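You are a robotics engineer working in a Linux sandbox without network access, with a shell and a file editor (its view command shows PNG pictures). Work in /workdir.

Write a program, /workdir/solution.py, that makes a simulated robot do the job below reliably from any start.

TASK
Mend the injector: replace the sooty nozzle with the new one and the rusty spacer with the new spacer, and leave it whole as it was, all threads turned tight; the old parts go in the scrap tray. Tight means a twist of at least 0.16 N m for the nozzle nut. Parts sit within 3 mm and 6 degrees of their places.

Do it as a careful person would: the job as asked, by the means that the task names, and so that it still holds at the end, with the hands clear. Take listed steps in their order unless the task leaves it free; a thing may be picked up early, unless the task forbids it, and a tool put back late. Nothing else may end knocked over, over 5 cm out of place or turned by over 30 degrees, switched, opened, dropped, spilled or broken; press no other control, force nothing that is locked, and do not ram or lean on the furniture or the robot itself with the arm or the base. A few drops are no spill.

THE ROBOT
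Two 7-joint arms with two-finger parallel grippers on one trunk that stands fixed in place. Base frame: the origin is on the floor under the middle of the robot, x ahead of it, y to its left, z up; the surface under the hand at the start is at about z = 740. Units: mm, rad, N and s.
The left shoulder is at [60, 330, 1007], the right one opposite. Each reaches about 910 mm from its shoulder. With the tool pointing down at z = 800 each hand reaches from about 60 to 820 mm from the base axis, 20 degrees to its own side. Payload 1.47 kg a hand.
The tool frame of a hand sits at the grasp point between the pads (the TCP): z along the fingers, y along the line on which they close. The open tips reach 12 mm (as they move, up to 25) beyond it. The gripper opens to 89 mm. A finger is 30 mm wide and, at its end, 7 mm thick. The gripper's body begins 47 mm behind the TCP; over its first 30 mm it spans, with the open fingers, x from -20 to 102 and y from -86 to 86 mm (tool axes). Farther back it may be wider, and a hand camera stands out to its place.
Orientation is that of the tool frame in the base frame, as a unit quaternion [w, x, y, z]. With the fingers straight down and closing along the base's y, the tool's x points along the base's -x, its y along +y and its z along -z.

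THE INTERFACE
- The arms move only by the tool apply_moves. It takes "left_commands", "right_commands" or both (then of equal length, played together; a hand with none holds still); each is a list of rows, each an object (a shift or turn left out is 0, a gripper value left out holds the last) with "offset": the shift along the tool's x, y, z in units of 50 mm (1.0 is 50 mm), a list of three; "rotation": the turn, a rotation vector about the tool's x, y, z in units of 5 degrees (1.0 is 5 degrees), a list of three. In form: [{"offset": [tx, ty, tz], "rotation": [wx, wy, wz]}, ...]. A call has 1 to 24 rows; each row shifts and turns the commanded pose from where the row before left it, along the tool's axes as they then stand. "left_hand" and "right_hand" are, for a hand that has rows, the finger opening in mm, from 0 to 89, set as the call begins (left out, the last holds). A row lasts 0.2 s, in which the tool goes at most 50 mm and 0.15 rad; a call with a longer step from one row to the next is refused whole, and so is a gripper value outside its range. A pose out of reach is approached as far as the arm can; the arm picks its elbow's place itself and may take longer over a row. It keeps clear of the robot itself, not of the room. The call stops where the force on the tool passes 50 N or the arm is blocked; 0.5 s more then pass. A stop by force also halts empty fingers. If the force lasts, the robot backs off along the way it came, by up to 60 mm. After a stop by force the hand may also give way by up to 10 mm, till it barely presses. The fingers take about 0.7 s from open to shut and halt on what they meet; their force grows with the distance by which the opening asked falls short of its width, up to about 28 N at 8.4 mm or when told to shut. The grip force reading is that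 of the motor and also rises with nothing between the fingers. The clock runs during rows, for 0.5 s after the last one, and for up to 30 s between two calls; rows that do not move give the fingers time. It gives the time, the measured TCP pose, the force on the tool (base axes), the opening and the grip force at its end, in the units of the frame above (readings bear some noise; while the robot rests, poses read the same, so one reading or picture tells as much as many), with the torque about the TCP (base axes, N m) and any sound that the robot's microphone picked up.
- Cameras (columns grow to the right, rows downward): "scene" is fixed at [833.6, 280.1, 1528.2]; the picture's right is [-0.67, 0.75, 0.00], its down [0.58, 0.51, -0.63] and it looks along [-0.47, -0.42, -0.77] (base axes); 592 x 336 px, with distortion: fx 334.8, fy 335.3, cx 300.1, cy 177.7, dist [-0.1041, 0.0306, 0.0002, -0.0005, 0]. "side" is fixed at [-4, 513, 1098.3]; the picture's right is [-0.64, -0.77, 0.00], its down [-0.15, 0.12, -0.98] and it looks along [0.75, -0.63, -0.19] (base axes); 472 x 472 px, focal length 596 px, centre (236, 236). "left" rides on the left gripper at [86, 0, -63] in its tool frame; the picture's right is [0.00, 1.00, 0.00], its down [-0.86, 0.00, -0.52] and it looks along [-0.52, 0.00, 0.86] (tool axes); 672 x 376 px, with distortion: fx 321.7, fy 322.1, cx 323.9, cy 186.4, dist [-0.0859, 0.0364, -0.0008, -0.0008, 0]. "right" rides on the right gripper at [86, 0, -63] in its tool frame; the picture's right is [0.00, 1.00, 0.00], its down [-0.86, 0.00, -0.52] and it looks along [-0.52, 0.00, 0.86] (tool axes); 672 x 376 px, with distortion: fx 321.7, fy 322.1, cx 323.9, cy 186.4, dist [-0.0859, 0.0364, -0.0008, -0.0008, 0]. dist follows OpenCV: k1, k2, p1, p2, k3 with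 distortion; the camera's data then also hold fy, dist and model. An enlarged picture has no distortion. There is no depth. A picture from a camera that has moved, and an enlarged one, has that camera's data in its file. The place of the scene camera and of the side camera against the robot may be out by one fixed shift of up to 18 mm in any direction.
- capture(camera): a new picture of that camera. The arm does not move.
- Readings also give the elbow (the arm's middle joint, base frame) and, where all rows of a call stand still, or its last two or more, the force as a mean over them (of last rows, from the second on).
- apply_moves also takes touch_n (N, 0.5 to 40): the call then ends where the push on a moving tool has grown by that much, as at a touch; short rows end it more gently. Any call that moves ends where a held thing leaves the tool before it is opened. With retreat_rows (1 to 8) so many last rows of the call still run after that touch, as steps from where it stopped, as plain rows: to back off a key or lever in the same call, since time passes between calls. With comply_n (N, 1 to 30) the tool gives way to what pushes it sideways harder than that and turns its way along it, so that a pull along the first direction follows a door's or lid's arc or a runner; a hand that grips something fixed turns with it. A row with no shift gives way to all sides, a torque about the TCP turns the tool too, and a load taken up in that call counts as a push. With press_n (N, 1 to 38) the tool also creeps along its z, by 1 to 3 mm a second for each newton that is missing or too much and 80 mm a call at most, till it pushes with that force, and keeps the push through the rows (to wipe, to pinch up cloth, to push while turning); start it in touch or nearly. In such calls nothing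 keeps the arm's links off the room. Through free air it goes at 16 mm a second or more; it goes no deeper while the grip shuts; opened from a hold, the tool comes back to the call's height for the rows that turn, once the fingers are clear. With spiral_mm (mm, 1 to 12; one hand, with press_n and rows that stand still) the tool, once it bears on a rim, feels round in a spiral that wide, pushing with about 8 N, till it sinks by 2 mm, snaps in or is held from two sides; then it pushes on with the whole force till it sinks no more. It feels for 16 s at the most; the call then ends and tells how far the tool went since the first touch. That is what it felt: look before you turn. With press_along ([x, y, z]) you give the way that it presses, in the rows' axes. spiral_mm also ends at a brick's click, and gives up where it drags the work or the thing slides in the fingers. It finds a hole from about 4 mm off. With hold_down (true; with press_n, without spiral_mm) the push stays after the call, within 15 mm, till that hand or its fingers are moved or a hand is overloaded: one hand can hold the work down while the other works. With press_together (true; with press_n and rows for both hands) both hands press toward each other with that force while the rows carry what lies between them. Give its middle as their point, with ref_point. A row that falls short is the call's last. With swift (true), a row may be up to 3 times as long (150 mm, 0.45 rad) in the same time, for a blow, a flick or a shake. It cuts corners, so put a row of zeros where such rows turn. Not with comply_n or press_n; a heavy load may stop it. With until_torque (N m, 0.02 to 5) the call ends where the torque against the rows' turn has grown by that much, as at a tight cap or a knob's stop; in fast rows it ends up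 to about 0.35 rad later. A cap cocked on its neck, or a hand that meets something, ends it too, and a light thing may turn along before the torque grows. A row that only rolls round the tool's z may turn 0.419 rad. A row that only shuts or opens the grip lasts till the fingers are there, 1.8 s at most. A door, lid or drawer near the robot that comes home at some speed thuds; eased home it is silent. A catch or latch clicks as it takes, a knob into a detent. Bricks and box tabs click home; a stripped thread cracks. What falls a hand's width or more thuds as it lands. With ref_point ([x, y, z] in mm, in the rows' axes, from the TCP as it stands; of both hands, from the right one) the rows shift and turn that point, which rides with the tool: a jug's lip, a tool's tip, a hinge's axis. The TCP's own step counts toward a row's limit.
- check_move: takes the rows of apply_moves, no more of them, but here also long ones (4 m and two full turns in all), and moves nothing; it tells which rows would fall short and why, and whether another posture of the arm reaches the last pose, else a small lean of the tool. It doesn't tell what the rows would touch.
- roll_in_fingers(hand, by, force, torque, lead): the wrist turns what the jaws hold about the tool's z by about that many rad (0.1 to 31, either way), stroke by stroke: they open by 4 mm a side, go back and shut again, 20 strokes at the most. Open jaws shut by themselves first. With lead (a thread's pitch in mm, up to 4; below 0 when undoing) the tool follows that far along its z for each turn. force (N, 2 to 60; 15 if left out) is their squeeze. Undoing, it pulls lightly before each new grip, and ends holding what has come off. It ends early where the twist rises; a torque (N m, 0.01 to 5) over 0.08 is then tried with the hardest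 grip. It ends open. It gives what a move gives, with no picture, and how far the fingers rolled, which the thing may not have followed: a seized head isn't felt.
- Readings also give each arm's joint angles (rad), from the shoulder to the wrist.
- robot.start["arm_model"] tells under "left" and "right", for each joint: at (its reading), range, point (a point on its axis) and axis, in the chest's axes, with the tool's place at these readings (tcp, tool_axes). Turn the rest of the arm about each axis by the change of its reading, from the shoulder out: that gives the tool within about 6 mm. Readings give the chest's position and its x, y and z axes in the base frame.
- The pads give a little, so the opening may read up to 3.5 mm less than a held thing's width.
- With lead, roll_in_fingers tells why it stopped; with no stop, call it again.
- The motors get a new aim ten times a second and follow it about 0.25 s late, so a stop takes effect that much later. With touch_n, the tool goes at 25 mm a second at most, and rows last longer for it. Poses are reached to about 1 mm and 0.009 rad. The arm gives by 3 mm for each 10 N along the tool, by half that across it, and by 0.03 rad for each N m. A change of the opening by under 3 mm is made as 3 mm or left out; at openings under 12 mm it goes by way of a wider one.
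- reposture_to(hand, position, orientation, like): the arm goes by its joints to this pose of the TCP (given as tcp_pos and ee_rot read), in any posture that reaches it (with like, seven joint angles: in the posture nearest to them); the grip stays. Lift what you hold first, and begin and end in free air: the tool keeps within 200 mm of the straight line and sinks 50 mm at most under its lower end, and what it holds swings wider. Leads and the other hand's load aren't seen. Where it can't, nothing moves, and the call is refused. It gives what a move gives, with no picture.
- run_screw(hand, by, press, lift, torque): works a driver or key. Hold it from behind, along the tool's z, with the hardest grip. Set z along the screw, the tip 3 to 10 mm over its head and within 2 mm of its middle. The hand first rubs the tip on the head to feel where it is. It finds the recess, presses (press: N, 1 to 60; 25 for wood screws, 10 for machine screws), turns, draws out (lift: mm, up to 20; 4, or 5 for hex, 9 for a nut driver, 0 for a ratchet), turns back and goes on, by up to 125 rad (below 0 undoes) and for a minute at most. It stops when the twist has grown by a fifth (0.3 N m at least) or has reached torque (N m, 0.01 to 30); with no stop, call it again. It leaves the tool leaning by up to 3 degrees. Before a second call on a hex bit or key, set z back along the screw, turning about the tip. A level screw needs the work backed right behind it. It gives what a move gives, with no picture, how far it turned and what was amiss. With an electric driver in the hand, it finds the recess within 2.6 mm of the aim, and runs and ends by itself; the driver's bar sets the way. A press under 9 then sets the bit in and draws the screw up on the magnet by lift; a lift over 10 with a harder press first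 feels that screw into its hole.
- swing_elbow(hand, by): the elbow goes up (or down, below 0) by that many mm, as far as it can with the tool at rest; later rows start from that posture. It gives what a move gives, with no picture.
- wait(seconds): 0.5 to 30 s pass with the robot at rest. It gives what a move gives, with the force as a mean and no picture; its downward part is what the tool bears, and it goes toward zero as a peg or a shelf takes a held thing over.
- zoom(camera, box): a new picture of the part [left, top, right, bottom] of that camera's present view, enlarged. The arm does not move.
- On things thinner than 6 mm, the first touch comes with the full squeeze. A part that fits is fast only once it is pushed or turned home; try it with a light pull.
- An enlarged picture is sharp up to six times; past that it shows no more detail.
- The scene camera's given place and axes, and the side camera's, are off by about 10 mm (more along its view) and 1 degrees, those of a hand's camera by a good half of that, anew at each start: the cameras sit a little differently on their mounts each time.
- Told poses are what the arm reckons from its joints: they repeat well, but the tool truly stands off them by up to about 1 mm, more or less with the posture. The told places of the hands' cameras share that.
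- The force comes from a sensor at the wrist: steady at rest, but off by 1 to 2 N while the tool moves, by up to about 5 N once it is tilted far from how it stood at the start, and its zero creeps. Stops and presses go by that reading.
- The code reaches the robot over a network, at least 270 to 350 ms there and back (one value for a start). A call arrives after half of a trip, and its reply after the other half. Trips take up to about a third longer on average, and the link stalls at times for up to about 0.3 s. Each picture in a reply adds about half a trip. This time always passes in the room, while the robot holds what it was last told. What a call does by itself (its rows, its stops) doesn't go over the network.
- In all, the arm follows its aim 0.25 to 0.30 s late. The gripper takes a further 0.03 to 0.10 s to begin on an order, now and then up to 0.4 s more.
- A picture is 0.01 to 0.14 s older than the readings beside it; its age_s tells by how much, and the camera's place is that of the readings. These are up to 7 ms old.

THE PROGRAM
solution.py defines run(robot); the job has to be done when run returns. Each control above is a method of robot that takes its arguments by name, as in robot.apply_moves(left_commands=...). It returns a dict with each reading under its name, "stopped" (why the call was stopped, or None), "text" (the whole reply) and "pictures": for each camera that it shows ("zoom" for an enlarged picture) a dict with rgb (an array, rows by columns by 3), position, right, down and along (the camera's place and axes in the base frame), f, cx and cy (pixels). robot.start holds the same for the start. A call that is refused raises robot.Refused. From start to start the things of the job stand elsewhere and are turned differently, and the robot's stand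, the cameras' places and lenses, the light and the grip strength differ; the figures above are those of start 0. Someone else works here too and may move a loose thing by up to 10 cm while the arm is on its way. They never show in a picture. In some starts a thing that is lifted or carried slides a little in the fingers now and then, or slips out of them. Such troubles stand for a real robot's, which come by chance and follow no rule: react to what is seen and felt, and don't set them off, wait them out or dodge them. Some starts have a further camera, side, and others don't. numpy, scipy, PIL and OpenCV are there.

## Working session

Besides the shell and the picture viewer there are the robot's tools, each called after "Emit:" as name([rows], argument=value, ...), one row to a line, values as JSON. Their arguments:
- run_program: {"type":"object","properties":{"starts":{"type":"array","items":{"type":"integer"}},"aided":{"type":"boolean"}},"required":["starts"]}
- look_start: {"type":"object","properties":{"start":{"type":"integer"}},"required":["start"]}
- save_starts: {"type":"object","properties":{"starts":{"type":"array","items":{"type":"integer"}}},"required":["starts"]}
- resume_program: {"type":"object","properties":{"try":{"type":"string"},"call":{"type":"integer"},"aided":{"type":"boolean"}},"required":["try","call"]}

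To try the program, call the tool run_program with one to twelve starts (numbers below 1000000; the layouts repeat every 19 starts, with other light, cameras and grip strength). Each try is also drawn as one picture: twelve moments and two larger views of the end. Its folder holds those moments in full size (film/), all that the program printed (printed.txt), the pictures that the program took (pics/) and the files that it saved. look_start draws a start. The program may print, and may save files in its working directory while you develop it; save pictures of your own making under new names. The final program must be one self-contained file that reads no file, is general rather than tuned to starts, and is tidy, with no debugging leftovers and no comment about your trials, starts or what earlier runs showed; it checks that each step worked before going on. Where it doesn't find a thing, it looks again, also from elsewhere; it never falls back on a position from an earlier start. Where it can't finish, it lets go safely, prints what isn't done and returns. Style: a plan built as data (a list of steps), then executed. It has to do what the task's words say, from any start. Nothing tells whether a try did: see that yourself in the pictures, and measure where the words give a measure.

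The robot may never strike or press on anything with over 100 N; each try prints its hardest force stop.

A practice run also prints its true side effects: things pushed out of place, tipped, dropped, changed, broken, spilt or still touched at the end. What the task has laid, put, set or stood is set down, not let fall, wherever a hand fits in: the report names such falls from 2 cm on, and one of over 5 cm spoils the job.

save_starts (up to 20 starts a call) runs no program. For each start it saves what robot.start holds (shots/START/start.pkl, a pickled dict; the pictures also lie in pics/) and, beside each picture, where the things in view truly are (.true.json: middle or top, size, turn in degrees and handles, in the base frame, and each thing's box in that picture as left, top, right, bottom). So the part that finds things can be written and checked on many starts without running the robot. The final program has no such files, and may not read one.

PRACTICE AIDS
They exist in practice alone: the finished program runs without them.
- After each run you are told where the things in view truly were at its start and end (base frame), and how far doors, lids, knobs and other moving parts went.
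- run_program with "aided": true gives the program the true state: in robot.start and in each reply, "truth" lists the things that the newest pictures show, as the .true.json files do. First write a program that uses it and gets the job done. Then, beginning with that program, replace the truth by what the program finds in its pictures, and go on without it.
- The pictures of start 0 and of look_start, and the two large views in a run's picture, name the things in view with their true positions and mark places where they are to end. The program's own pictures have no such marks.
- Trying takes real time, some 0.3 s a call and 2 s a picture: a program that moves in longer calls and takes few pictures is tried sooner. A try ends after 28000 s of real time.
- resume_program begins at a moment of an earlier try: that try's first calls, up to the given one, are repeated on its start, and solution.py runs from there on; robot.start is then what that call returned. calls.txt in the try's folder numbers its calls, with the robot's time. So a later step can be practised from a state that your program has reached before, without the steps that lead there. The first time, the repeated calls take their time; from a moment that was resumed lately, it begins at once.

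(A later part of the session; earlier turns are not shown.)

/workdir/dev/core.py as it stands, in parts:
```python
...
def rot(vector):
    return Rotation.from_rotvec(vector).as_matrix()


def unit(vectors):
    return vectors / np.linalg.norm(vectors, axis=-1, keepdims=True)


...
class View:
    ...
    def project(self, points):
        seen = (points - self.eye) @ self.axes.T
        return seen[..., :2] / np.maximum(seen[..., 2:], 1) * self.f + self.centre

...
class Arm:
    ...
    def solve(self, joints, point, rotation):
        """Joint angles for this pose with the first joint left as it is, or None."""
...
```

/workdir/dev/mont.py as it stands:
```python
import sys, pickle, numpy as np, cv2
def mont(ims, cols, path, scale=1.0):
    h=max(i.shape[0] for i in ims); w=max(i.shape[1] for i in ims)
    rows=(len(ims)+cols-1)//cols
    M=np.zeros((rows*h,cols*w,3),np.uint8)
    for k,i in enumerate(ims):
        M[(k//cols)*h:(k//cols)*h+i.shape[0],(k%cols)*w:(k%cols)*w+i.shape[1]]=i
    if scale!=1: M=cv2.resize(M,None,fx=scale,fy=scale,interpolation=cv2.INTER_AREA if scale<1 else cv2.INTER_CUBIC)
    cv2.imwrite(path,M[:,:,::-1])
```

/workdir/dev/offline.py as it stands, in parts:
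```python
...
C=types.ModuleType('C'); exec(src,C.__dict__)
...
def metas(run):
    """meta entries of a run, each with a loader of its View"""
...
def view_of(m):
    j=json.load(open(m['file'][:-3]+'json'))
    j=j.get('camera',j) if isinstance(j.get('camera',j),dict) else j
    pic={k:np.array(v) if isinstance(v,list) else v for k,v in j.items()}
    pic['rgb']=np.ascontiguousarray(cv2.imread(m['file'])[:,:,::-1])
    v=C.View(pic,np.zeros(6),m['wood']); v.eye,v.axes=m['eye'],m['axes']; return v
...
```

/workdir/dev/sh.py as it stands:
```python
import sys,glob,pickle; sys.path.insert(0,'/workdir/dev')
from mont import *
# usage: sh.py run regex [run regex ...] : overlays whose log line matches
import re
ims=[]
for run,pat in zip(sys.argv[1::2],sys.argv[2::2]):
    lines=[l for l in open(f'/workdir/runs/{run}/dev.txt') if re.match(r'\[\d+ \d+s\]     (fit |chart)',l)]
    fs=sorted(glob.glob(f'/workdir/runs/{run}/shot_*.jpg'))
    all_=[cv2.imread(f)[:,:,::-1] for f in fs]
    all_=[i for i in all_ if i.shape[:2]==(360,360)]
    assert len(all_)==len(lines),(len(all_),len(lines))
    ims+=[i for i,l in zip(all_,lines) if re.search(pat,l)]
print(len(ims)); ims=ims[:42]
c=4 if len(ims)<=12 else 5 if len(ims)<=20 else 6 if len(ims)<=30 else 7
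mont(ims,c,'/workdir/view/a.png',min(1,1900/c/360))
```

View /workdir/view/a.png

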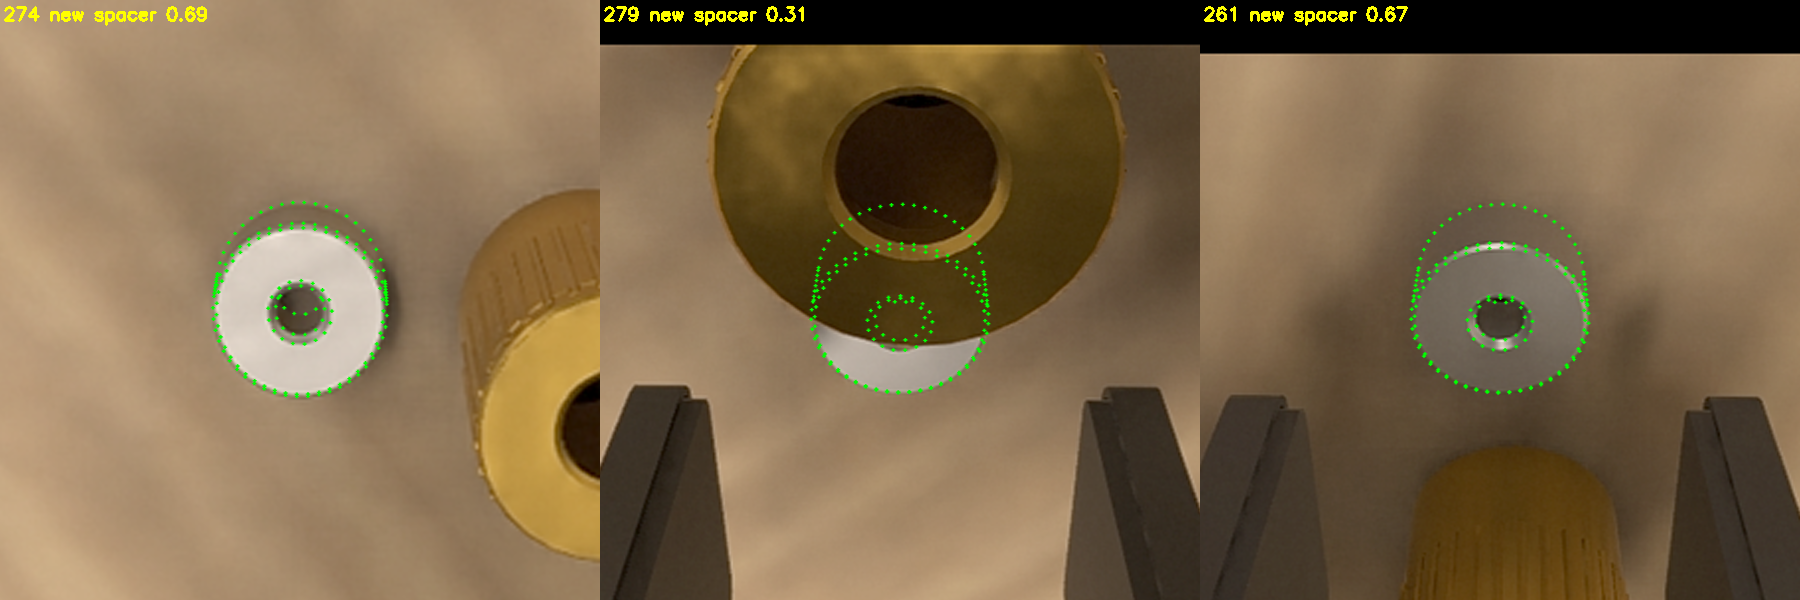

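```bash
cd /workdir && grep -E "TEST|fit (on inj|nut|in hand)|grip nut|set down|spot|carry|in hand: " runs/018_start13/dev.txt | sed -e 's/  */ /g' | cut -c1-150 | head -70; python dev/sh.py 018_start13 "fit (on inj|nut|in hand)" >/dev/null
```

```text
[112 184s] fit on injector: nut 0.72 [375.78 -30.26 848.64] [0. 0. 1.] TRUE [375.0, -30.0, 849.0] 0
[123 383s] fit in hand 0.49 [376.73 -32.15 879.09] [-0. 0.01 1. ] 
[123 383s] in hand: moved [-1.88 0.23 -3.69] axis [ 0.01 -0.01 -1. ] score 0.49
[123 383s] spot [455.7 97.97 740.4 ] 0.0 0.0
[123 383s] carry nut [375.7 -29. -2.64 -0. ] [457.13 97.23 0. 0. ] [227. 227. 221. 185. 149. 120. 84. 65. 65.]
[125 389s] TEST DROP nut [ 6. 6. 181.]
[133 403s] fit on injector: nut 0.29 [371.13 -35.01 875.97] [ 0.01 -0.01 1. ] TRUE [373.0, -32.0, 879.0] 10
[138 412s] fit on injector: nut 0.32 [378.27 -35.39 865.13] [-0.02 0.01 1. ] TRUE [373.0, -32.0, 879.0] 10
[143 423s] fit on injector: nut 0.40 [375.19 -30.88 881.94] [-0.02 -0.06 1. ] TRUE [373.0, -32.0, 879.0] 10
[153 439s] fit on injector: nut 0.46 [375.69 -30.63 882.14] [-0.03 -0.08 1. ] TRUE [373.0, -32.0, 879.0] 10
[164 458s] fit on injector: nut 0.31 [370.89 -34.65 875.6 ] [-0. -0.02 1. ] TRUE [373.0, -32.0, 879.0] 10
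[169 467s] fit on injector: nut 0.35 [377.01 -33.45 873.13] [ 0.01 -0.01 1. ] TRUE [373.0, -32.0, 879.0] 10
[174 478s] fit on injector: nut 0.41 [374.79 -31.13 881.57] [-0.03 -0.07 1. ] TRUE [373.0, -32.0, 879.0] 10
[184 495s] fit on injector: nut 0.44 [375.8 -30.86 882.28] [-0.03 -0.08 1. ] TRUE [373.0, -32.0, 879.0] 10
[195 514s] fit on injector: nut 0.32 [371.07 -34.96 876.1 ] [ 0. -0.02 1. ] TRUE [373.0, -32.0, 879.0] 10
[200 523s] fit on injector: nut 0.31 [378.32 -35.42 864.95] [-0.01 0.01 1. ] TRUE [373.0, -32.0, 879.0] 10
[205 534s] fit on injector: nut 0.34 [374.38 -31.55 881.01] [-0.01 -0.05 1. ] TRUE [373.0, -32.0, 879.0] 10
[215 548s] fit on injector: nut 0.41 [376.12 -30.7 883.05] [-0.02 -0.06 1. ] TRUE [373.0, -32.0, 879.0] 10
[220 557s] fit on injector: nut 0.27 [370.83 -33.64 878.83] [-0. -0.03 1. ] TRUE [373.0, -32.0, 879.0] 10
[225 568s] fit on injector: nut 0.25 [372.19 -34.76 878. ] [-0.01 -0.03 1. ] TRUE [373.0, -32.0, 879.0] 10
[229 577s] fit nut 0.36 [374.29 -18.69 765.9 ] [0. 0. 1.] TRUE [373.0, -32.0, 879.0] 10
[233 583s] fit nut 0.42 [393.97 1.92 757.8 ] [-1. 0. 0.] TRUE [373.0, -32.0, 879.0] 10
[237 588s] fit nut 0.21 [496.43 319.51 765.9 ] [ 0. 0. -1.] TRUE [373.0, -32.0, 879.0] 10
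[238 588s] fit nut 0.19 [411.54 323.26 757.8 ] [ 0.97 -0.26 0. ] TRUE [373.0, -32.0, 879.0] 10
[242 593s] fit nut 0.33 [650.95 -89.03 765.54] [-0.08 -1. -0. ] TRUE [373.0, -32.0, 879.0] 10
[243 593s] fit nut 0.14 [494.75 329.6 757.8 ] [ 1. -0.03 0. ] TRUE [373.0, -32.0, 879.0] 10
[244 593s] fit nut 0.20 [416.67 325.22 757.8 ] [-0.98 -0.22 0. ] TRUE [373.0, -32.0, 879.0] 10
[245 593s] fit nut 0.12 [299.19 222.04 765.9 ] [0. 0. 1.] TRUE [373.0, -32.0, 879.0] 10
[248 599s] fit nut 0.13 [512.71 323.19 757.8 ] [-0.95 0.3 0. ] TRUE [373.0, -32.0, 879.0] 10
[249 599s] fit nut 0.25 [413.14 330.29 757.8 ] [ 0.97 -0.24 0. ] TRUE [373.0, -32.0, 879.0] 10
[250 599s] fit nut 0.24 [263.68 246.31 757.8 ] [ 1. -0.01 0. ] TRUE [373.0, -32.0, 879.0] 10
[256 611s] fit on injector: nut 0.38 [374.89 -31.81 881.41] [-0.01 -0.07 1. ] TRUE [373.0, -32.0, 879.0] 10
[261 619s] fit on injector: nut 0.27 [371.03 -32.3 876.3 ] [-0.02 -0.01 1. ] TRUE [373.0, -32.0, 879.0] 10
[266 630s] fit on injector: nut 0.24 [372.45 -35.43 879.61] [-0. -0.02 1. ] TRUE [373.0, -32.0, 879.0] 10
[270 637s] fit nut 0.46 [400.39 -0.4 757.8 ] [-0.01 -1. 0. ] TRUE [373.0, -32.0, 879.0] 10
[272 640s] fit nut 0.60 [365.02 -59.72 766.11] [-0.06 -1. -0.08] TRUE [373.0, -32.0, 879.0] 10
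[274 643s] fit nut 0.39 [362.61 -39.07 757.8 ] [-1. 0.02 0. ] TRUE [373.0, -32.0, 879.0] 10
[276 649s] fit nut 0.43 [361.5 9.88 757.8 ] [ 1. -0.02 0. ] TRUE [373.0, -32.0, 879.0] 10
[278 652s] fit nut 0.43 [346.99 -10.67 769.45] [ 0.03 1. -0.05] TRUE [373.0, -32.0, 879.0] 10
[287 670s] fit on injector: nut 0.29 [371.1 -35.05 876.03] [ 0. -0.01 1. ] TRUE [373.0, -32.0, 879.0] 10
[292 678s] fit on injector: nut 0.36 [376.56 -33.85 874.37] [-0.01 -0.01 1. ] TRUE [373.0, -32.0, 879.0] 10
[297 689s] fit on injector: nut 0.34 [374.17 -31.4 880.8 ] [-0.01 -0.05 1. ] TRUE [373.0, -32.0, 879.0] 10
[307 704s] fit on injector: nut 0.45 [375.54 -31.1 882.17] [-0.03 -0.08 1. ] TRUE [373.0, -32.0, 879.0] 10
[318 724s] fit on injector: nut 0.30 [370.97 -34.78 876.03] [ 0. -0.02 1. ] TRUE [373.0, -32.0, 879.0] 10
[323 733s] fit on injector: nut 0.32 [377.78 -35.39 866.13] [-0.02 0. 1. ] TRUE [373.0, -32.0, 879.0] 10
[328 743s] fit on injector: nut 0.41 [374.83 -31.09 881.63] [-0.03 -0.07 1. ] TRUE [373.0, -32.0, 879.0] 10
[338 759s] fit on injector: nut 0.46 [375.86 -30.88 882.36] [-0.03 -0.08 1. ] TRUE [373.0, -32.0, 879.0] 10
[349 778s] fit on injector: nut 0.30 [370.87 -34.75 876.1 ] [ 0.01 -0.02 1. ] TRUE [373.0, -32.0, 879.0] 10
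[354 787s] fit on injector: nut 0.31 [377.37 -36.06 868.51] [-0.03 0. 1. ] TRUE [373.0, -32.0, 879.0] 10
[359 798s] fit on injector: nut 0.41 [375.01 -30.64 882.02] [-0.02 -0.06 1. ] TRUE [373.0, -32.0, 879.0] 10
[369 813s] fit on injector: nut 0.46 [375.78 -31.09 882.17] [-0.03 -0.08 1. ] TRUE [373.0, -32.0, 879.0] 10
[380 832s] fit on injector: nut 0.32 [370.86 -34.67 875.41] [ 0. -0.02 1. ] TRUE [373.0, -32.0, 879.0] 10
[385 841s] fit on injector: nut 0.30 [377.94 -35.62 865.21] [-0.01 0.01 1. ] TRUE [373.0, -32.0, 879.0] 10
[390 852s] fit on injector: nut 0.43 [375.04 -30.84 881.9 ] [-0.02 -0.06 1. ] TRUE [373.0, -32.0, 879.0] 10
[398 876s] fit in hand 0.30 [376.19 -35.78 852.04] [-0.05 0.24 0.97] 
[398 876s] in hand: moved [-12.06 -0.04 22.2 ] axis [ 0.25 -0. -0.97] score 0.30
[398 876s] spot [455.7 97.97 740.4 ] 0.0 -0.0
[398 876s] carry nut [375.4 -30.1 -2.61 -0. ] [456.13 97.98 0. -0. ] [254. 254. 242. 206. 171. 147. 111. 92. 92.]
[404 901s] set down nut expected [456.13 97.98 812.48] got [456.6 98.5 806.5] False
[408 908s] fit in hand 0.29 [447.16 103.03 935.71] [ 0.43 -0.25 0.87] 
[408 908s] in hand: moved [-22.54 0.11 17.31] axis [ 0.49 -0. -0.87] score 0.29
[408 908s] spot [407.7 169.97 740.4 ] 0.0 -0.0
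[408 908s] carry nut [456.13 97.98 0. 0. ] [408.13 170.02 0. -0. ] [262. 226. 190. 154.]
[412 924s] set down nut expected [408.13 170.02 812.48] got [408.6 170.2 805.9] False
[416 931s] fit in hand 0.30 [399.37 173.46 939.34] [ 0.47 -0.21 0.86] 
[416 931s] in hand: moved [-21.83 0.23 12.56] axis [ 0.51 -0. -0.86] score 0.30
[416 931s] spot [383.7 97.97 740.4 ] 0.0 -0.0
[416 931s] carry nut [408.13 170.02 0. 0. ] [384.13 97.94 0. -0. ] [262. 226. 190. 154.]
[420 946s] set down nut expected [384.13 97.94 812.48] got [384.8 98.4 805.2] False
[421 946s] fit in hand 0.30 [378.91 102.26 738.33] [ 0.29 -0.21 0.93] 
```

View /workdir/view/a.png

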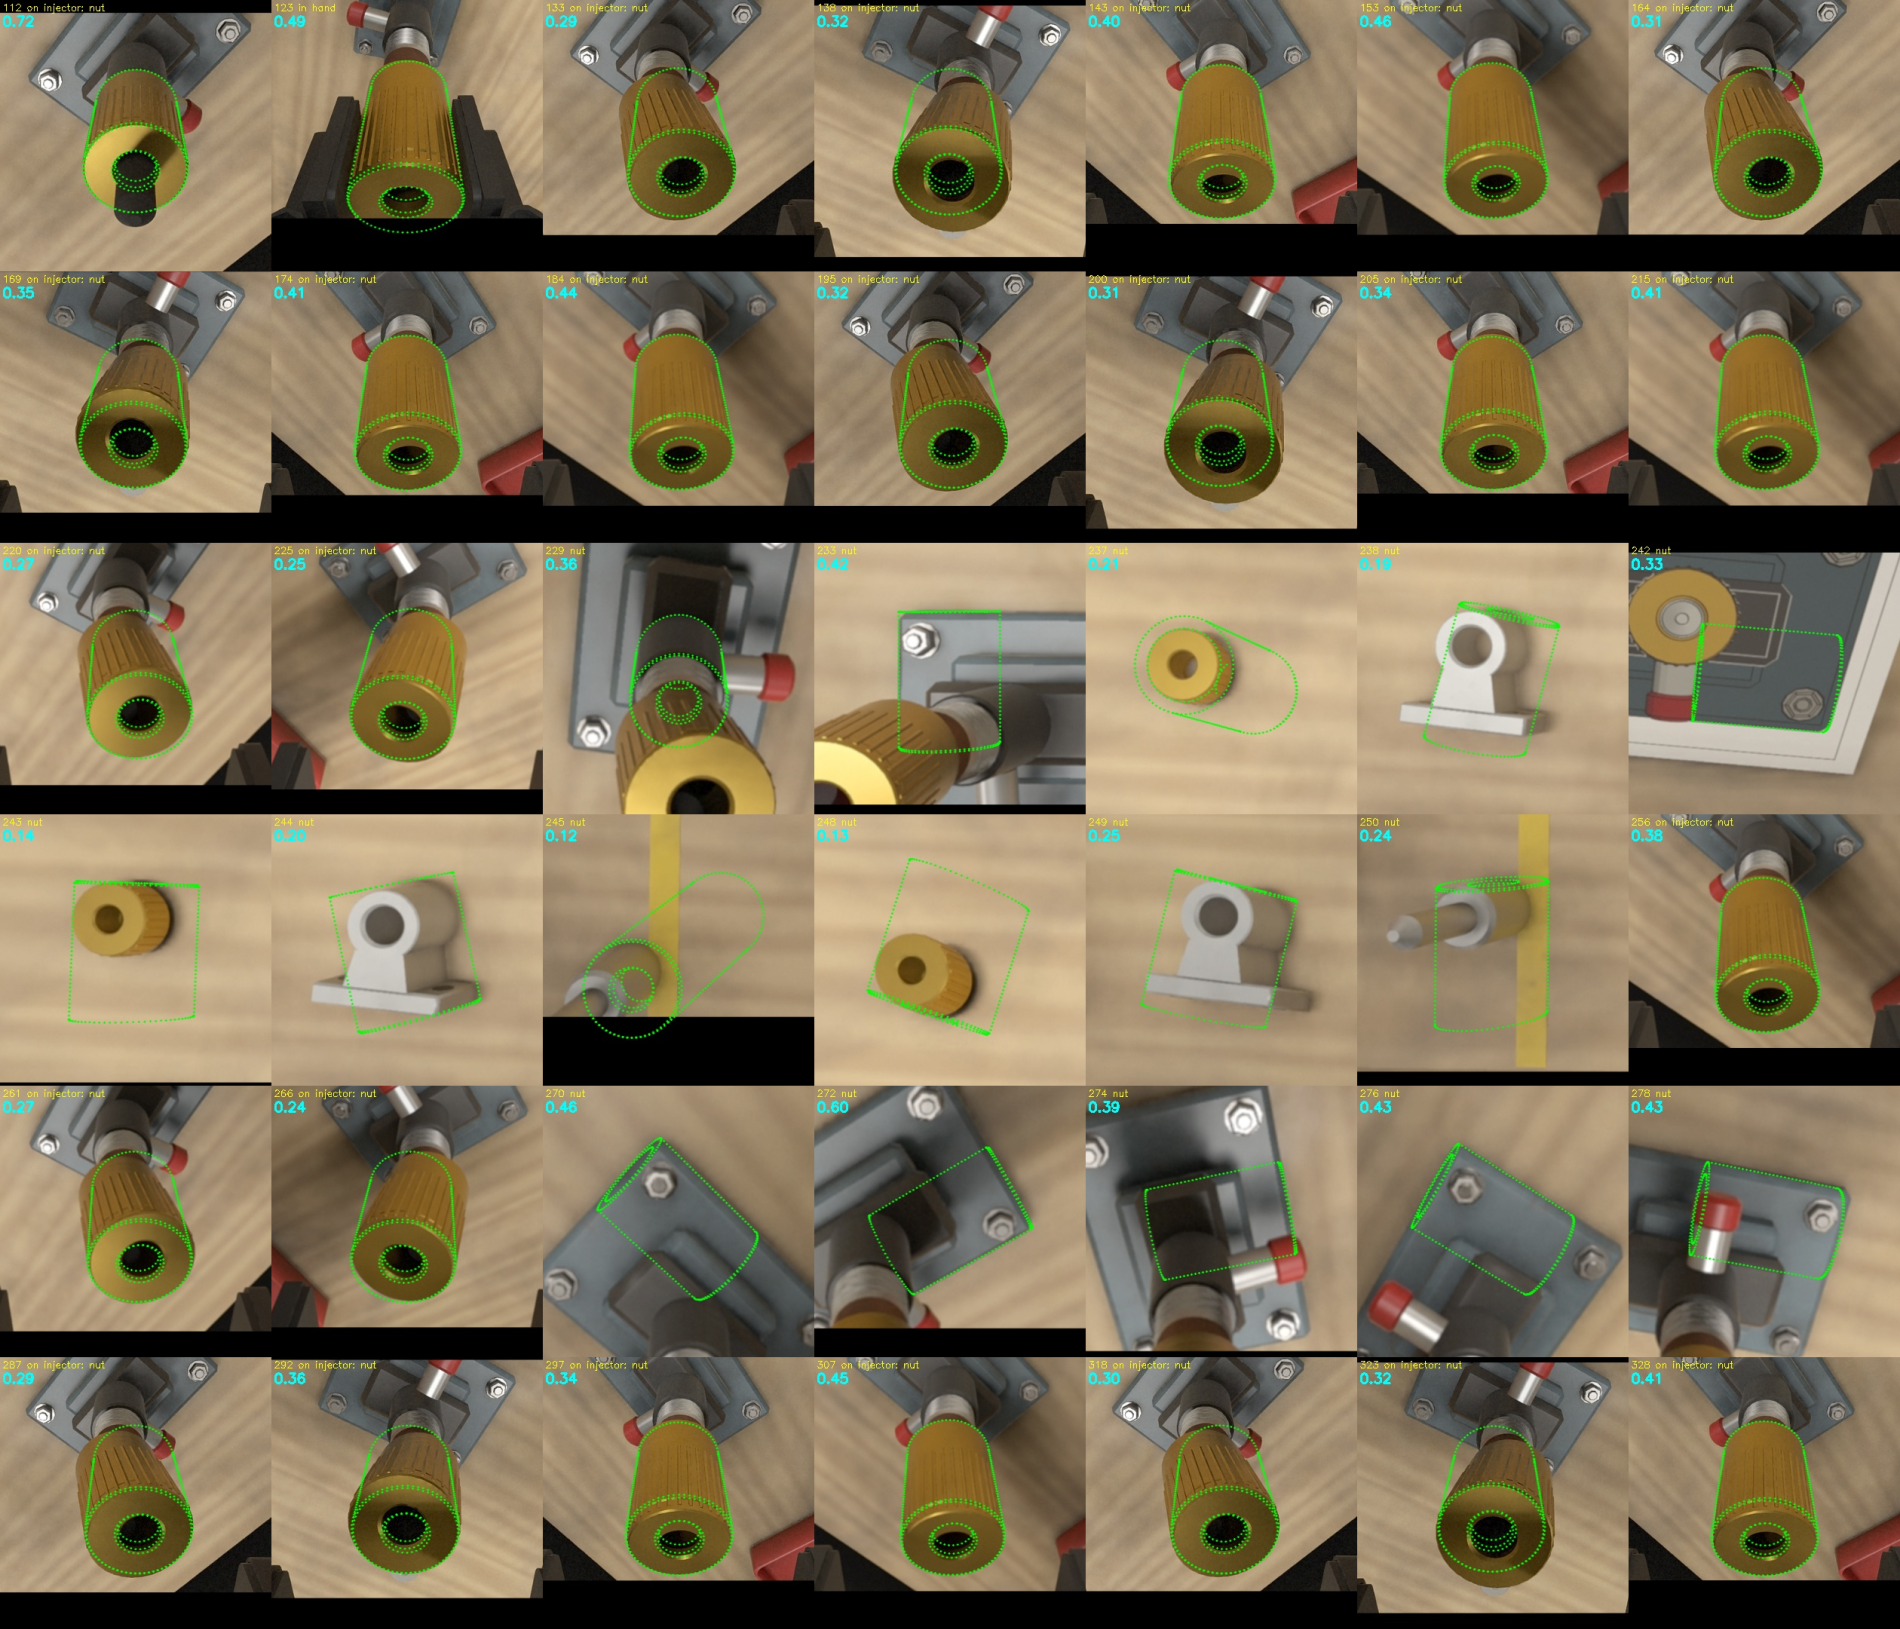

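```bash
cd /workdir && grep -E "TEST|fit (sooty|on inj.*sooty)|grip " runs/018_start1/dev.txt | sed -e 's/  */ /g' | cut -c1-150 | head -24; cd dev; python - <<'E'
from offline import *
ms=[m for m in metas('018_start1') if m['tag']=='sooty nozzle' and m['fit'][0]>0.4]
print([m['n'] for m in ms])
a=cv2.imread(ms[-1]['file']); b=cv2.imread(sorted(glob.glob('/workdir/runs/018_start1/film/*'))[-1])
print(sorted(glob.glob('/workdir/runs/018_start1/film/*')),a.shape,b.shape)
b=cv2.resize(b,None,fx=a.shape[0]/b.shape[0],fy=a.shape[0]/b.shape[0])
cv2.imwrite('/workdir/view/a.png',np.hstack([a,b]))
E
```

```text
[114 331s] TEST DROP nut [ 6. 14. 181.]
[192 462s] fit on injector: sooty nozzle 0.22 [574.32 -30.9 862.38] [-0.04 -0.04 1. ] TRUE [591.0, 45.0, 752.0] 90
[197 471s] fit on injector: sooty nozzle 0.25 [574.45 -29.24 863.89] [-0.03 0.05 1. ] TRUE [591.0, 45.0, 752.0] 90
[202 482s] fit on injector: sooty nozzle 0.20 [576.69 -30.74 863.25] [ 0.08 -0.05 1. ] TRUE [591.0, 45.0, 752.0] 90
[206 489s] fit sooty nozzle 0.36 [544.5 -52.21 751.9 ] [-0.01 -1. 0. ] TRUE [591.0, 45.0, 752.0] 90
[210 493s] fit sooty nozzle 0.69 [591.97 44.6 751.9 ] [1. 0.02 0. ] TRUE [591.0, 45.0, 752.0] 90
[221 513s] fit sooty nozzle 0.69 [591.58 45.51 752. ] [1. 0.03 0. ] TRUE [591.0, 45.0, 752.0] 90
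[221 513s] grip sooty nozzle [575.58 45.08 768. ] twist -0.53 lean 0.00 room -20
[235 536s] fit sooty nozzle 0.69 [591.65 45.84 752. ] [1. 0.03 0. ] TRUE [591.0, 45.0, 752.0] 90
[235 536s] grip sooty nozzle [575.66 45.41 768. ] twist -0.53 lean 0.00 room -20
[249 559s] fit sooty nozzle 0.70 [591.7 45.68 752. ] [1. 0.03 0. ] TRUE [591.0, 45.0, 752.0] 90
[249 559s] grip sooty nozzle [575.71 45.26 768. ] twist -0.53 lean 0.00 room -20
[263 583s] fit sooty nozzle 0.68 [591.45 45.85 752. ] [1. 0.03 0. ] TRUE [591.0, 45.0, 752.0] 90
[263 583s] grip sooty nozzle [575.46 45.41 768. ] twist -0.53 lean 0.00 room -20
[277 606s] fit sooty nozzle 0.68 [591.69 45.87 752. ] [1. 0.03 0. ] TRUE [591.0, 45.0, 752.0] 90
[277 606s] grip sooty nozzle [575.69 45.45 768. ] twist -0.53 lean 0.00 room -20
[291 630s] fit sooty nozzle 0.68 [591.72 45.98 752. ] [1. 0.03 0. ] TRUE [591.0, 45.0, 752.0] 90
[291 630s] grip sooty nozzle [575.72 45.55 768. ] twist -0.53 lean 0.00 room -20
[305 653s] fit sooty nozzle 0.69 [591.43 45.71 752. ] [1. 0.03 0. ] TRUE [591.0, 45.0, 752.0] 90
[305 653s] grip sooty nozzle [575.43 45.28 768. ] twist -0.53 lean 0.00 room -20
[319 676s] fit sooty nozzle 0.68 [591.6 45.68 752. ] [1. 0.03 0. ] TRUE [591.0, 45.0, 752.0] 90
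[319 676s] grip sooty nozzle [575.61 45.26 768. ] twist -0.53 lean 0.00 room -20
[333 700s] fit sooty nozzle 0.69 [591.63 45.54 752. ] [1. 0.03 0. ] TRUE [591.0, 45.0, 752.0] 90
[333 700s] grip sooty nozzle [575.64 45.12 768. ] twist -0.53 lean 0.00 room -20
[210, 221, 235, 249, 263, 277, 291, 305, 319, 333, 347]
['/workdir/runs/018_start1/film/00_0s.png', '/workdir/runs/018_start1/film/01_23s.png', '/workdir/runs/018_start1/film/02_45s.png', '/workdir/runs/018_start1/film/03_71s.png', '/workdir/runs/018_start1/film/04_95s.png', '/workdir/runs/018_start1/film/05_120s.png', '/workdir/runs/018_start1/film/06_165s.png', '/workdir/runs/018_start1/film/07_322s.png', '/workdir/runs/018_start1/film/08_398s.png', '/workdir/runs/018_start1/film/09_490s.png', '/workdir/runs/018_start1/film/10_603s.png', '/workdir/runs/018_start1/film/11_730s.png'] (378, 672, 3) (400, 640, 3)
```

View /workdir/view/a.png

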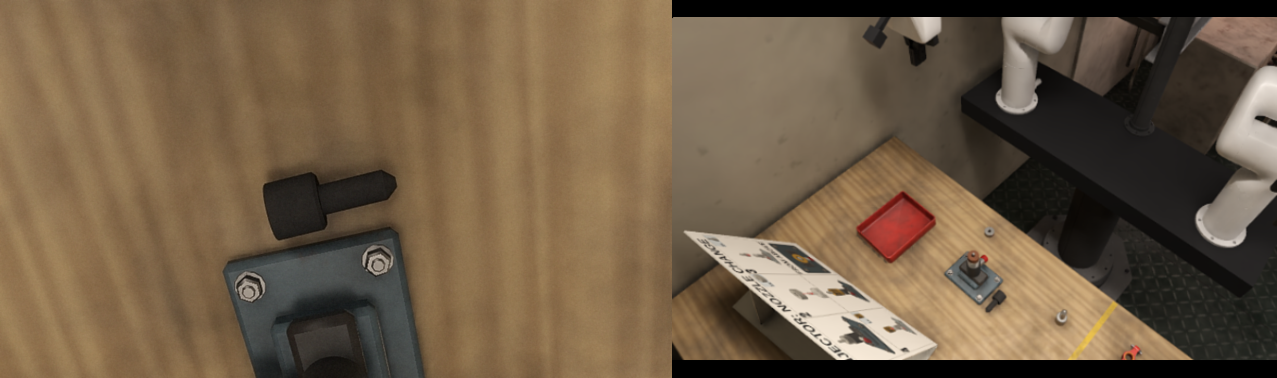

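```bash
cd /workdir/dev && cat > t_fix.py <<'E'
from offline import *
ms=[m for m in metas('018_start1') if m['tag'] in('sooty nozzle','on injector: sooty nozzle') and m['n']<215]
o=np.array([575.,-30,740])
def box(x0,x1,y0,y1,z): return [np.array([[x0,y0,z],[x1,y0,z],[x1,y1,z],[x0,y1,z],[x0,y0,z]],float)]
def ring(c,r,ax):
    a=C.unit(np.cross(ax,[1,2,3.])); return [np.array(c)+r*C.rot(np.outer(np.linspace(0,2*np.pi,25),ax))@a]
L=box(-35,35,-60,60,8)+box(-35,35,-60,60,0)+box(-18,18,-34,34,30)+box(-14,14,-28,28,45)+ring([0,0,78],17,C.Z)+ring([-48,0,62],8,C.X)+ring([-38,0,62],8,C.X)
for sx in(-1,1):
    for sy in(-1,1): L+=ring([25*sx,49*sy,15],5,C.Z)
ims=[]
d='/workdir/runs/018_start1'
ms+=[m for m in metas('018_start1') if m['n'] in (221,)][:1]
for m in ms[:6]:
    v=view_of(m); im=(255*(v.picture['rgb']/255.)**0.6).astype(np.uint8); k=1.4
    im=cv2.resize(im,None,fx=k,fy=k)
    for l in L: cv2.polylines(im,[np.int32(np.clip(v.project(o+l)*k,-3000,3000)*8)],False,(0,255,0),1,cv2.LINE_AA,3)
    ims.append(im)
while len(ims)%2: ims.append(ims[0]*0)
cv2.imwrite('/workdir/view/a.png',np.vstack([np.hstack(ims[i:i+2]) for i in range(0,len(ims),2)])[:,:,::-1])
E
python t_fix.py
```

```text
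(no output)
```

View /workdir/view/a.png

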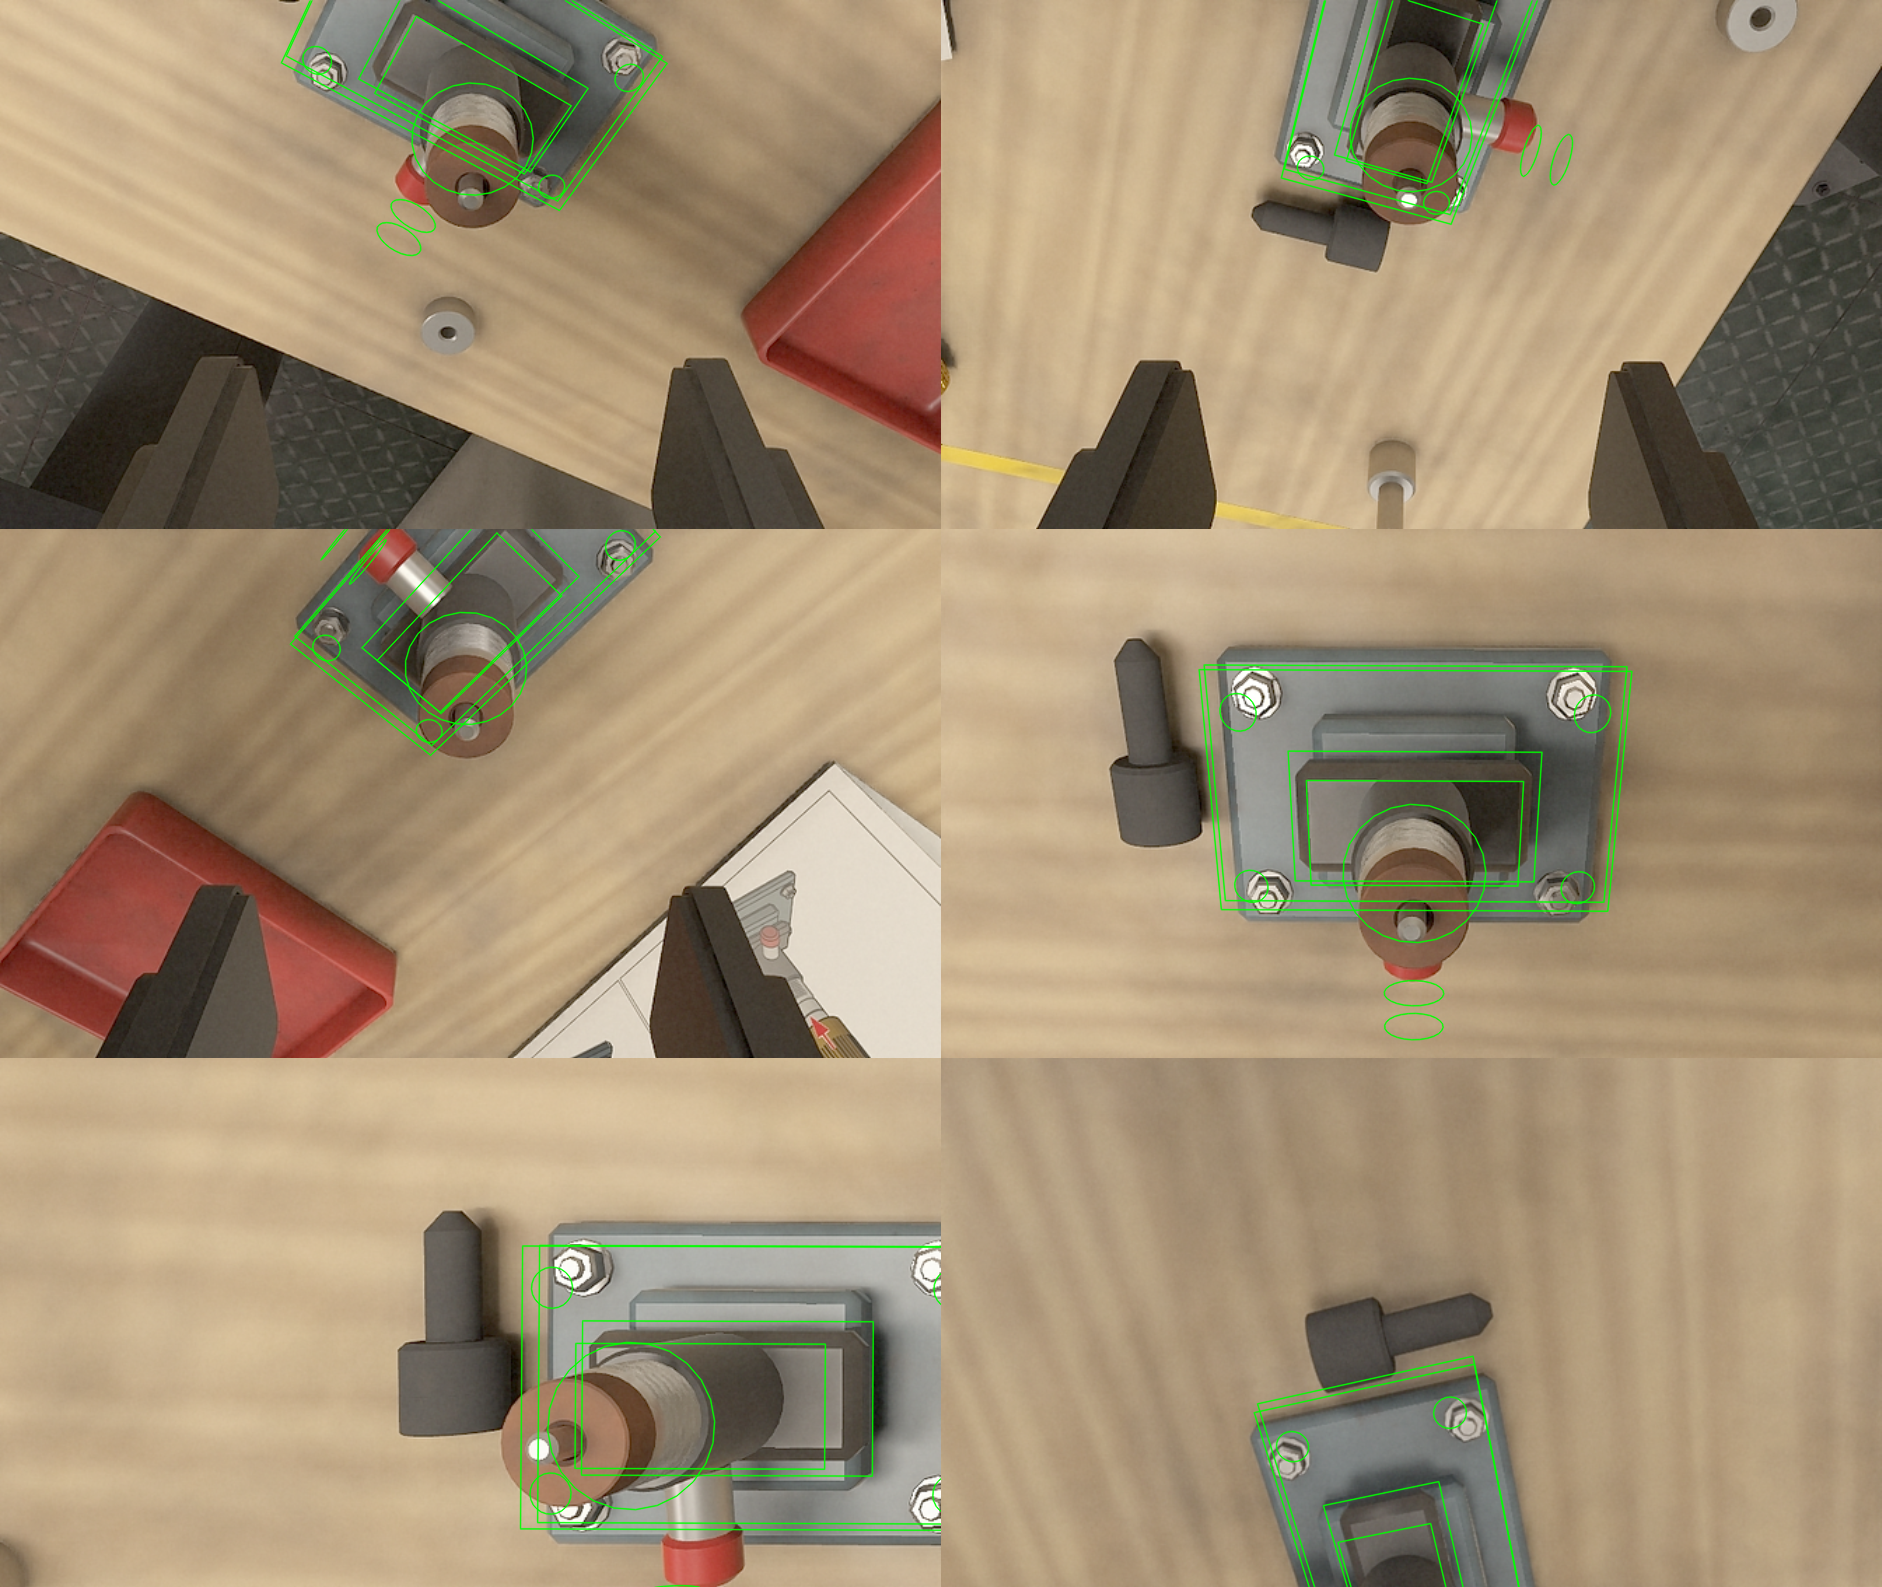

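```bash
cd /workdir/dev && cat >> t_fix.py <<'E'
V=[view_of(m) for m in ms[:6]]
def tri(*obs):
    A=np.zeros((3,3)); b=np.zeros(3)
    for i,u,w in obs:
        v=V[i]; d=C.unit(((np.array([u,w])/1.4-v.centre)/v.f)@v.axes[:2]+v.axes[2]); M=np.eye(3)-np.outer(d,d); A+=M; b+=M@v.eye
    return np.linalg.solve(A,b)-o
print('bolt',tri((3,315,165),(4,580,210),(0,326,73),(1,364,151)))
print('cap',tri((1,579,124),(2,388,25),(4,704,502)))
print('plate top corner ++',tri((3,290,133),(4,556,178)))
print('block top corner +-',tri((3,578,251),(4,842,290)))
print('jaw top corner +-',tri((3,565,201),(4,852,246)))
E
python t_fix.py
```

```text
bolt [22.97 31.07 62.15]
cap [-34.89  -0.31  43.78]
plate top corner ++ [37.33 50.5  10.28]
block top corner +- [ 11.82 -28.05  34.04]
jaw top corner +- [ 21.25 -25.18  18.14]
```

```bash
cd /workdir && grep -E "TEST|fit nut|in hand|grip |set down|spot|carry|leant" runs/018_start4/dev.txt | sed -e 's/  */ /g' | cut -c1-175 | awk '{n=substr($1,2)+0; if(n>330) print}' | head -60
```

```text
[335 786s] carry new nozzle [430.39 -93.77 1.8 0. ] [374.16 -29.81 0. 0. ] [ 81. 117. 123. 129. 154. 160. 160.]
[339 800s] fit in hand 0.52 [371.69 -30.36 897.92] [ 0. -0. 1.] 
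[339 800s] in hand: moved [-0.84 0.47 1.09] axis [ 0. 0. -1.] score 0.52
[341 802s] fit in hand 0.55 [372.39 -30.75 885.39] [ 0. -0. 1.] 
[341 802s] in hand: moved [-1.55 0.01 0.9 ] axis [-0. 0. -1.] score 0.55
[355 823s] fit nut 0.72 [ 408. -166.21 757. ] [-0.31 0.95 0. ] TRUE [409.0, -166.0, 758.0] 90
[355 823s] grip nut [ 405.38 -158.17 770.89] twist -1.44 lean -0.52 room -19
[355 823s] grip nut [ 407.84 -165.73 773. ] twist 1.70 lean 0.00 room 59
[360 838s] fit nut 0.68 [ 407.78 -165.67 755.88] [-0.31 0.95 0.01] TRUE [409.0, -166.0, 758.0] 90
[364 845s] spot [ 478.16 -141.81 739.6 ] -0.8 0.0
[364 845s] carry nut [ 407.62 -165.19 1.7 0. ] [ 478.42 -141.92 -0.8 0. ] [53. 53. 53. 53. 53. 53. 53. 53. 53.]
[370 864s] set down nut expected [ 478.42 -141.92 772.25] got [ 479.4 -141.7 771.1] True
[376 873s] fit nut 0.68 [ 478.13 -141.24 755.5 ] [-0.34 -0.94 -0. ] TRUE [480.0, -141.0, 758.0] 90
[376 873s] grip nut [ 475.28 -149.19 769.39] twist 2.34 lean -0.52 room 62
[382 890s] fit nut 0.67 [ 479.32 -139.1 756.26] [0.34 0.94 0. ] TRUE [480.0, -141.0, 758.0] 90
[389 905s] fit nut 0.66 [ 478.95 -141.69 755.82] [-0.38 -0.93 0.01] TRUE [480.0, -141.0, 758.0] 90
[389 905s] grip nut [ 475.78 -149.53 769.71] twist 2.38 lean -0.52 room 61
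[395 923s] fit nut 0.66 [ 479.21 -138.6 755.8 ] [ 0.34 0.94 -0.01] TRUE [480.0, -141.0, 758.0] 90
[402 938s] fit nut 0.62 [ 478.64 -141.05 757. ] [0.33 0.94 0. ] TRUE [480.0, -141.0, 758.0] 90
[402 938s] grip nut [ 481.42 -133.07 770.89] twist -0.81 lean -0.52 room 6
[408 954s] fit nut 0.66 [ 478.69 -141.67 756.33] [0.35 0.94 0. ] TRUE [480.0, -141.0, 758.0] 90
[413 962s] fit in hand 0.63 [ 477.02 -140.51 756.37] [0.35 0.94 0. ] 
[413 962s] in hand: moved [ 0.46 -1.95 -0.36] axis [ 0.87 0.03 -0.5 ] score 0.63
[413 962s] spot [ 478.16 -141.81 739.6 ] 0.0 0.96
[413 962s] carry nut [ 481.49 -133.7 -0.81 -0.52] [ 464.99 -149.51 0. 0.96] [53. 58. 62. 64. 66. 65. 63. 60. 56.]
[416 974s] r apply {'touch_n': 10} [470.0, -146.9, 807.1] F [1.3, 0.0, -1.9] o 34.8 elb -380.0 ['the right forearm leant on something, up to 39 N', 'stopped in row 15 (right h
[419 982s] carry nut [ 470. -146.9 -0.24 0.54] [374.16 -29.81 0. 0. ] [262. 226. 190. 210. 227. 226.]
[423 993s] fit in hand 0.58 [374.78 -28.75 947.6 ] [0.65 0.57 0.5 ] 
[423 993s] in hand: moved [-1.32 -0.24 0.88] axis [ 0.86 0.03 -0.5 ] score 0.58
[424 993s] fit in hand 0.59 [374.9 -28.81 947.7 ] [0.65 0.57 0.5 ] 
[424 993s] in hand: moved [-1.41 0.12 1.35] axis [ 0.86 0.03 -0.51] score 0.59
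[424 993s] spot [ 478.16 -141.81 739.6 ] 0.0 0.96
[424 993s] carry nut [374.16 -29.81 0. 0. ] [ 465.59 -149.37 0. 0.96] [226. 226. 215. 179. 143. 107.]
[429 1012s] set down nut expected [ 465.59 -149.37 773.24] got [ 466.9 -150.9 775.9] True
[437 1027s] fit nut 0.71 [ 477.09 -146.31 765.1 ] [0. 0. 1.] TRUE [478.0, -146.0, 765.0] 0
[437 1027s] grip nut [ 477.09 -146.31 781.6 ] twist 0.00 lean 0.00 room 44
[442 1037s] fit nut 0.67 [ 477.36 -145.94 765.1 ] [0. 0. 1.] TRUE [478.0, -146.0, 765.0] 0
[453 1058s] fit nut 0.03 [ 507.41 -160.39 765.1 ] [0. 0. 1.] TRUE [523.0, -227.0, 765.0] 0
[457 1062s] fit nut 0.05 [632.03 16.52 765.1 ] [0. 0. 1.] TRUE [523.0, -227.0, 765.0] 0
[458 1062s] fit nut 0.76 [ 521.71 -227.11 765.1 ] [0. 0. 1.] TRUE [523.0, -227.0, 765.0] 0
[466 1077s] fit nut 0.73 [ 521.79 -227.58 765.1 ] [0. 0. 1.] TRUE [523.0, -227.0, 765.0] 0
[466 1077s] grip nut [ 521.79 -227.58 781.6 ] twist 0.00 lean 0.00 room 100
[471 1087s] fit nut 0.69 [ 521.9 -226.93 765.1 ] [0. 0. 1.] TRUE [523.0, -227.0, 765.0] 0
[475 1097s] carry nut [ 521.9 -226.93 0. 0. ] [374.16 -29.81 0. 0. ] [ 61. 61. 61. 61. 97. 133. 169. 205. 222.]
[480 1114s] fit in hand 0.66 [372.97 -30.29 943.35] [0. 0. 1.] 
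[480 1114s] in hand: moved [-0.57 -0.6 1.55] axis [ 0. -0. -1.] score 0.66
[482 1117s] fit in hand 0.65 [372.26 -31.28 930. ] [0. 0. 1.] 
[482 1117s] in hand: moved [-1.81 -0.07 1.33] axis [ 0. -0. -1.] score 0.65
```

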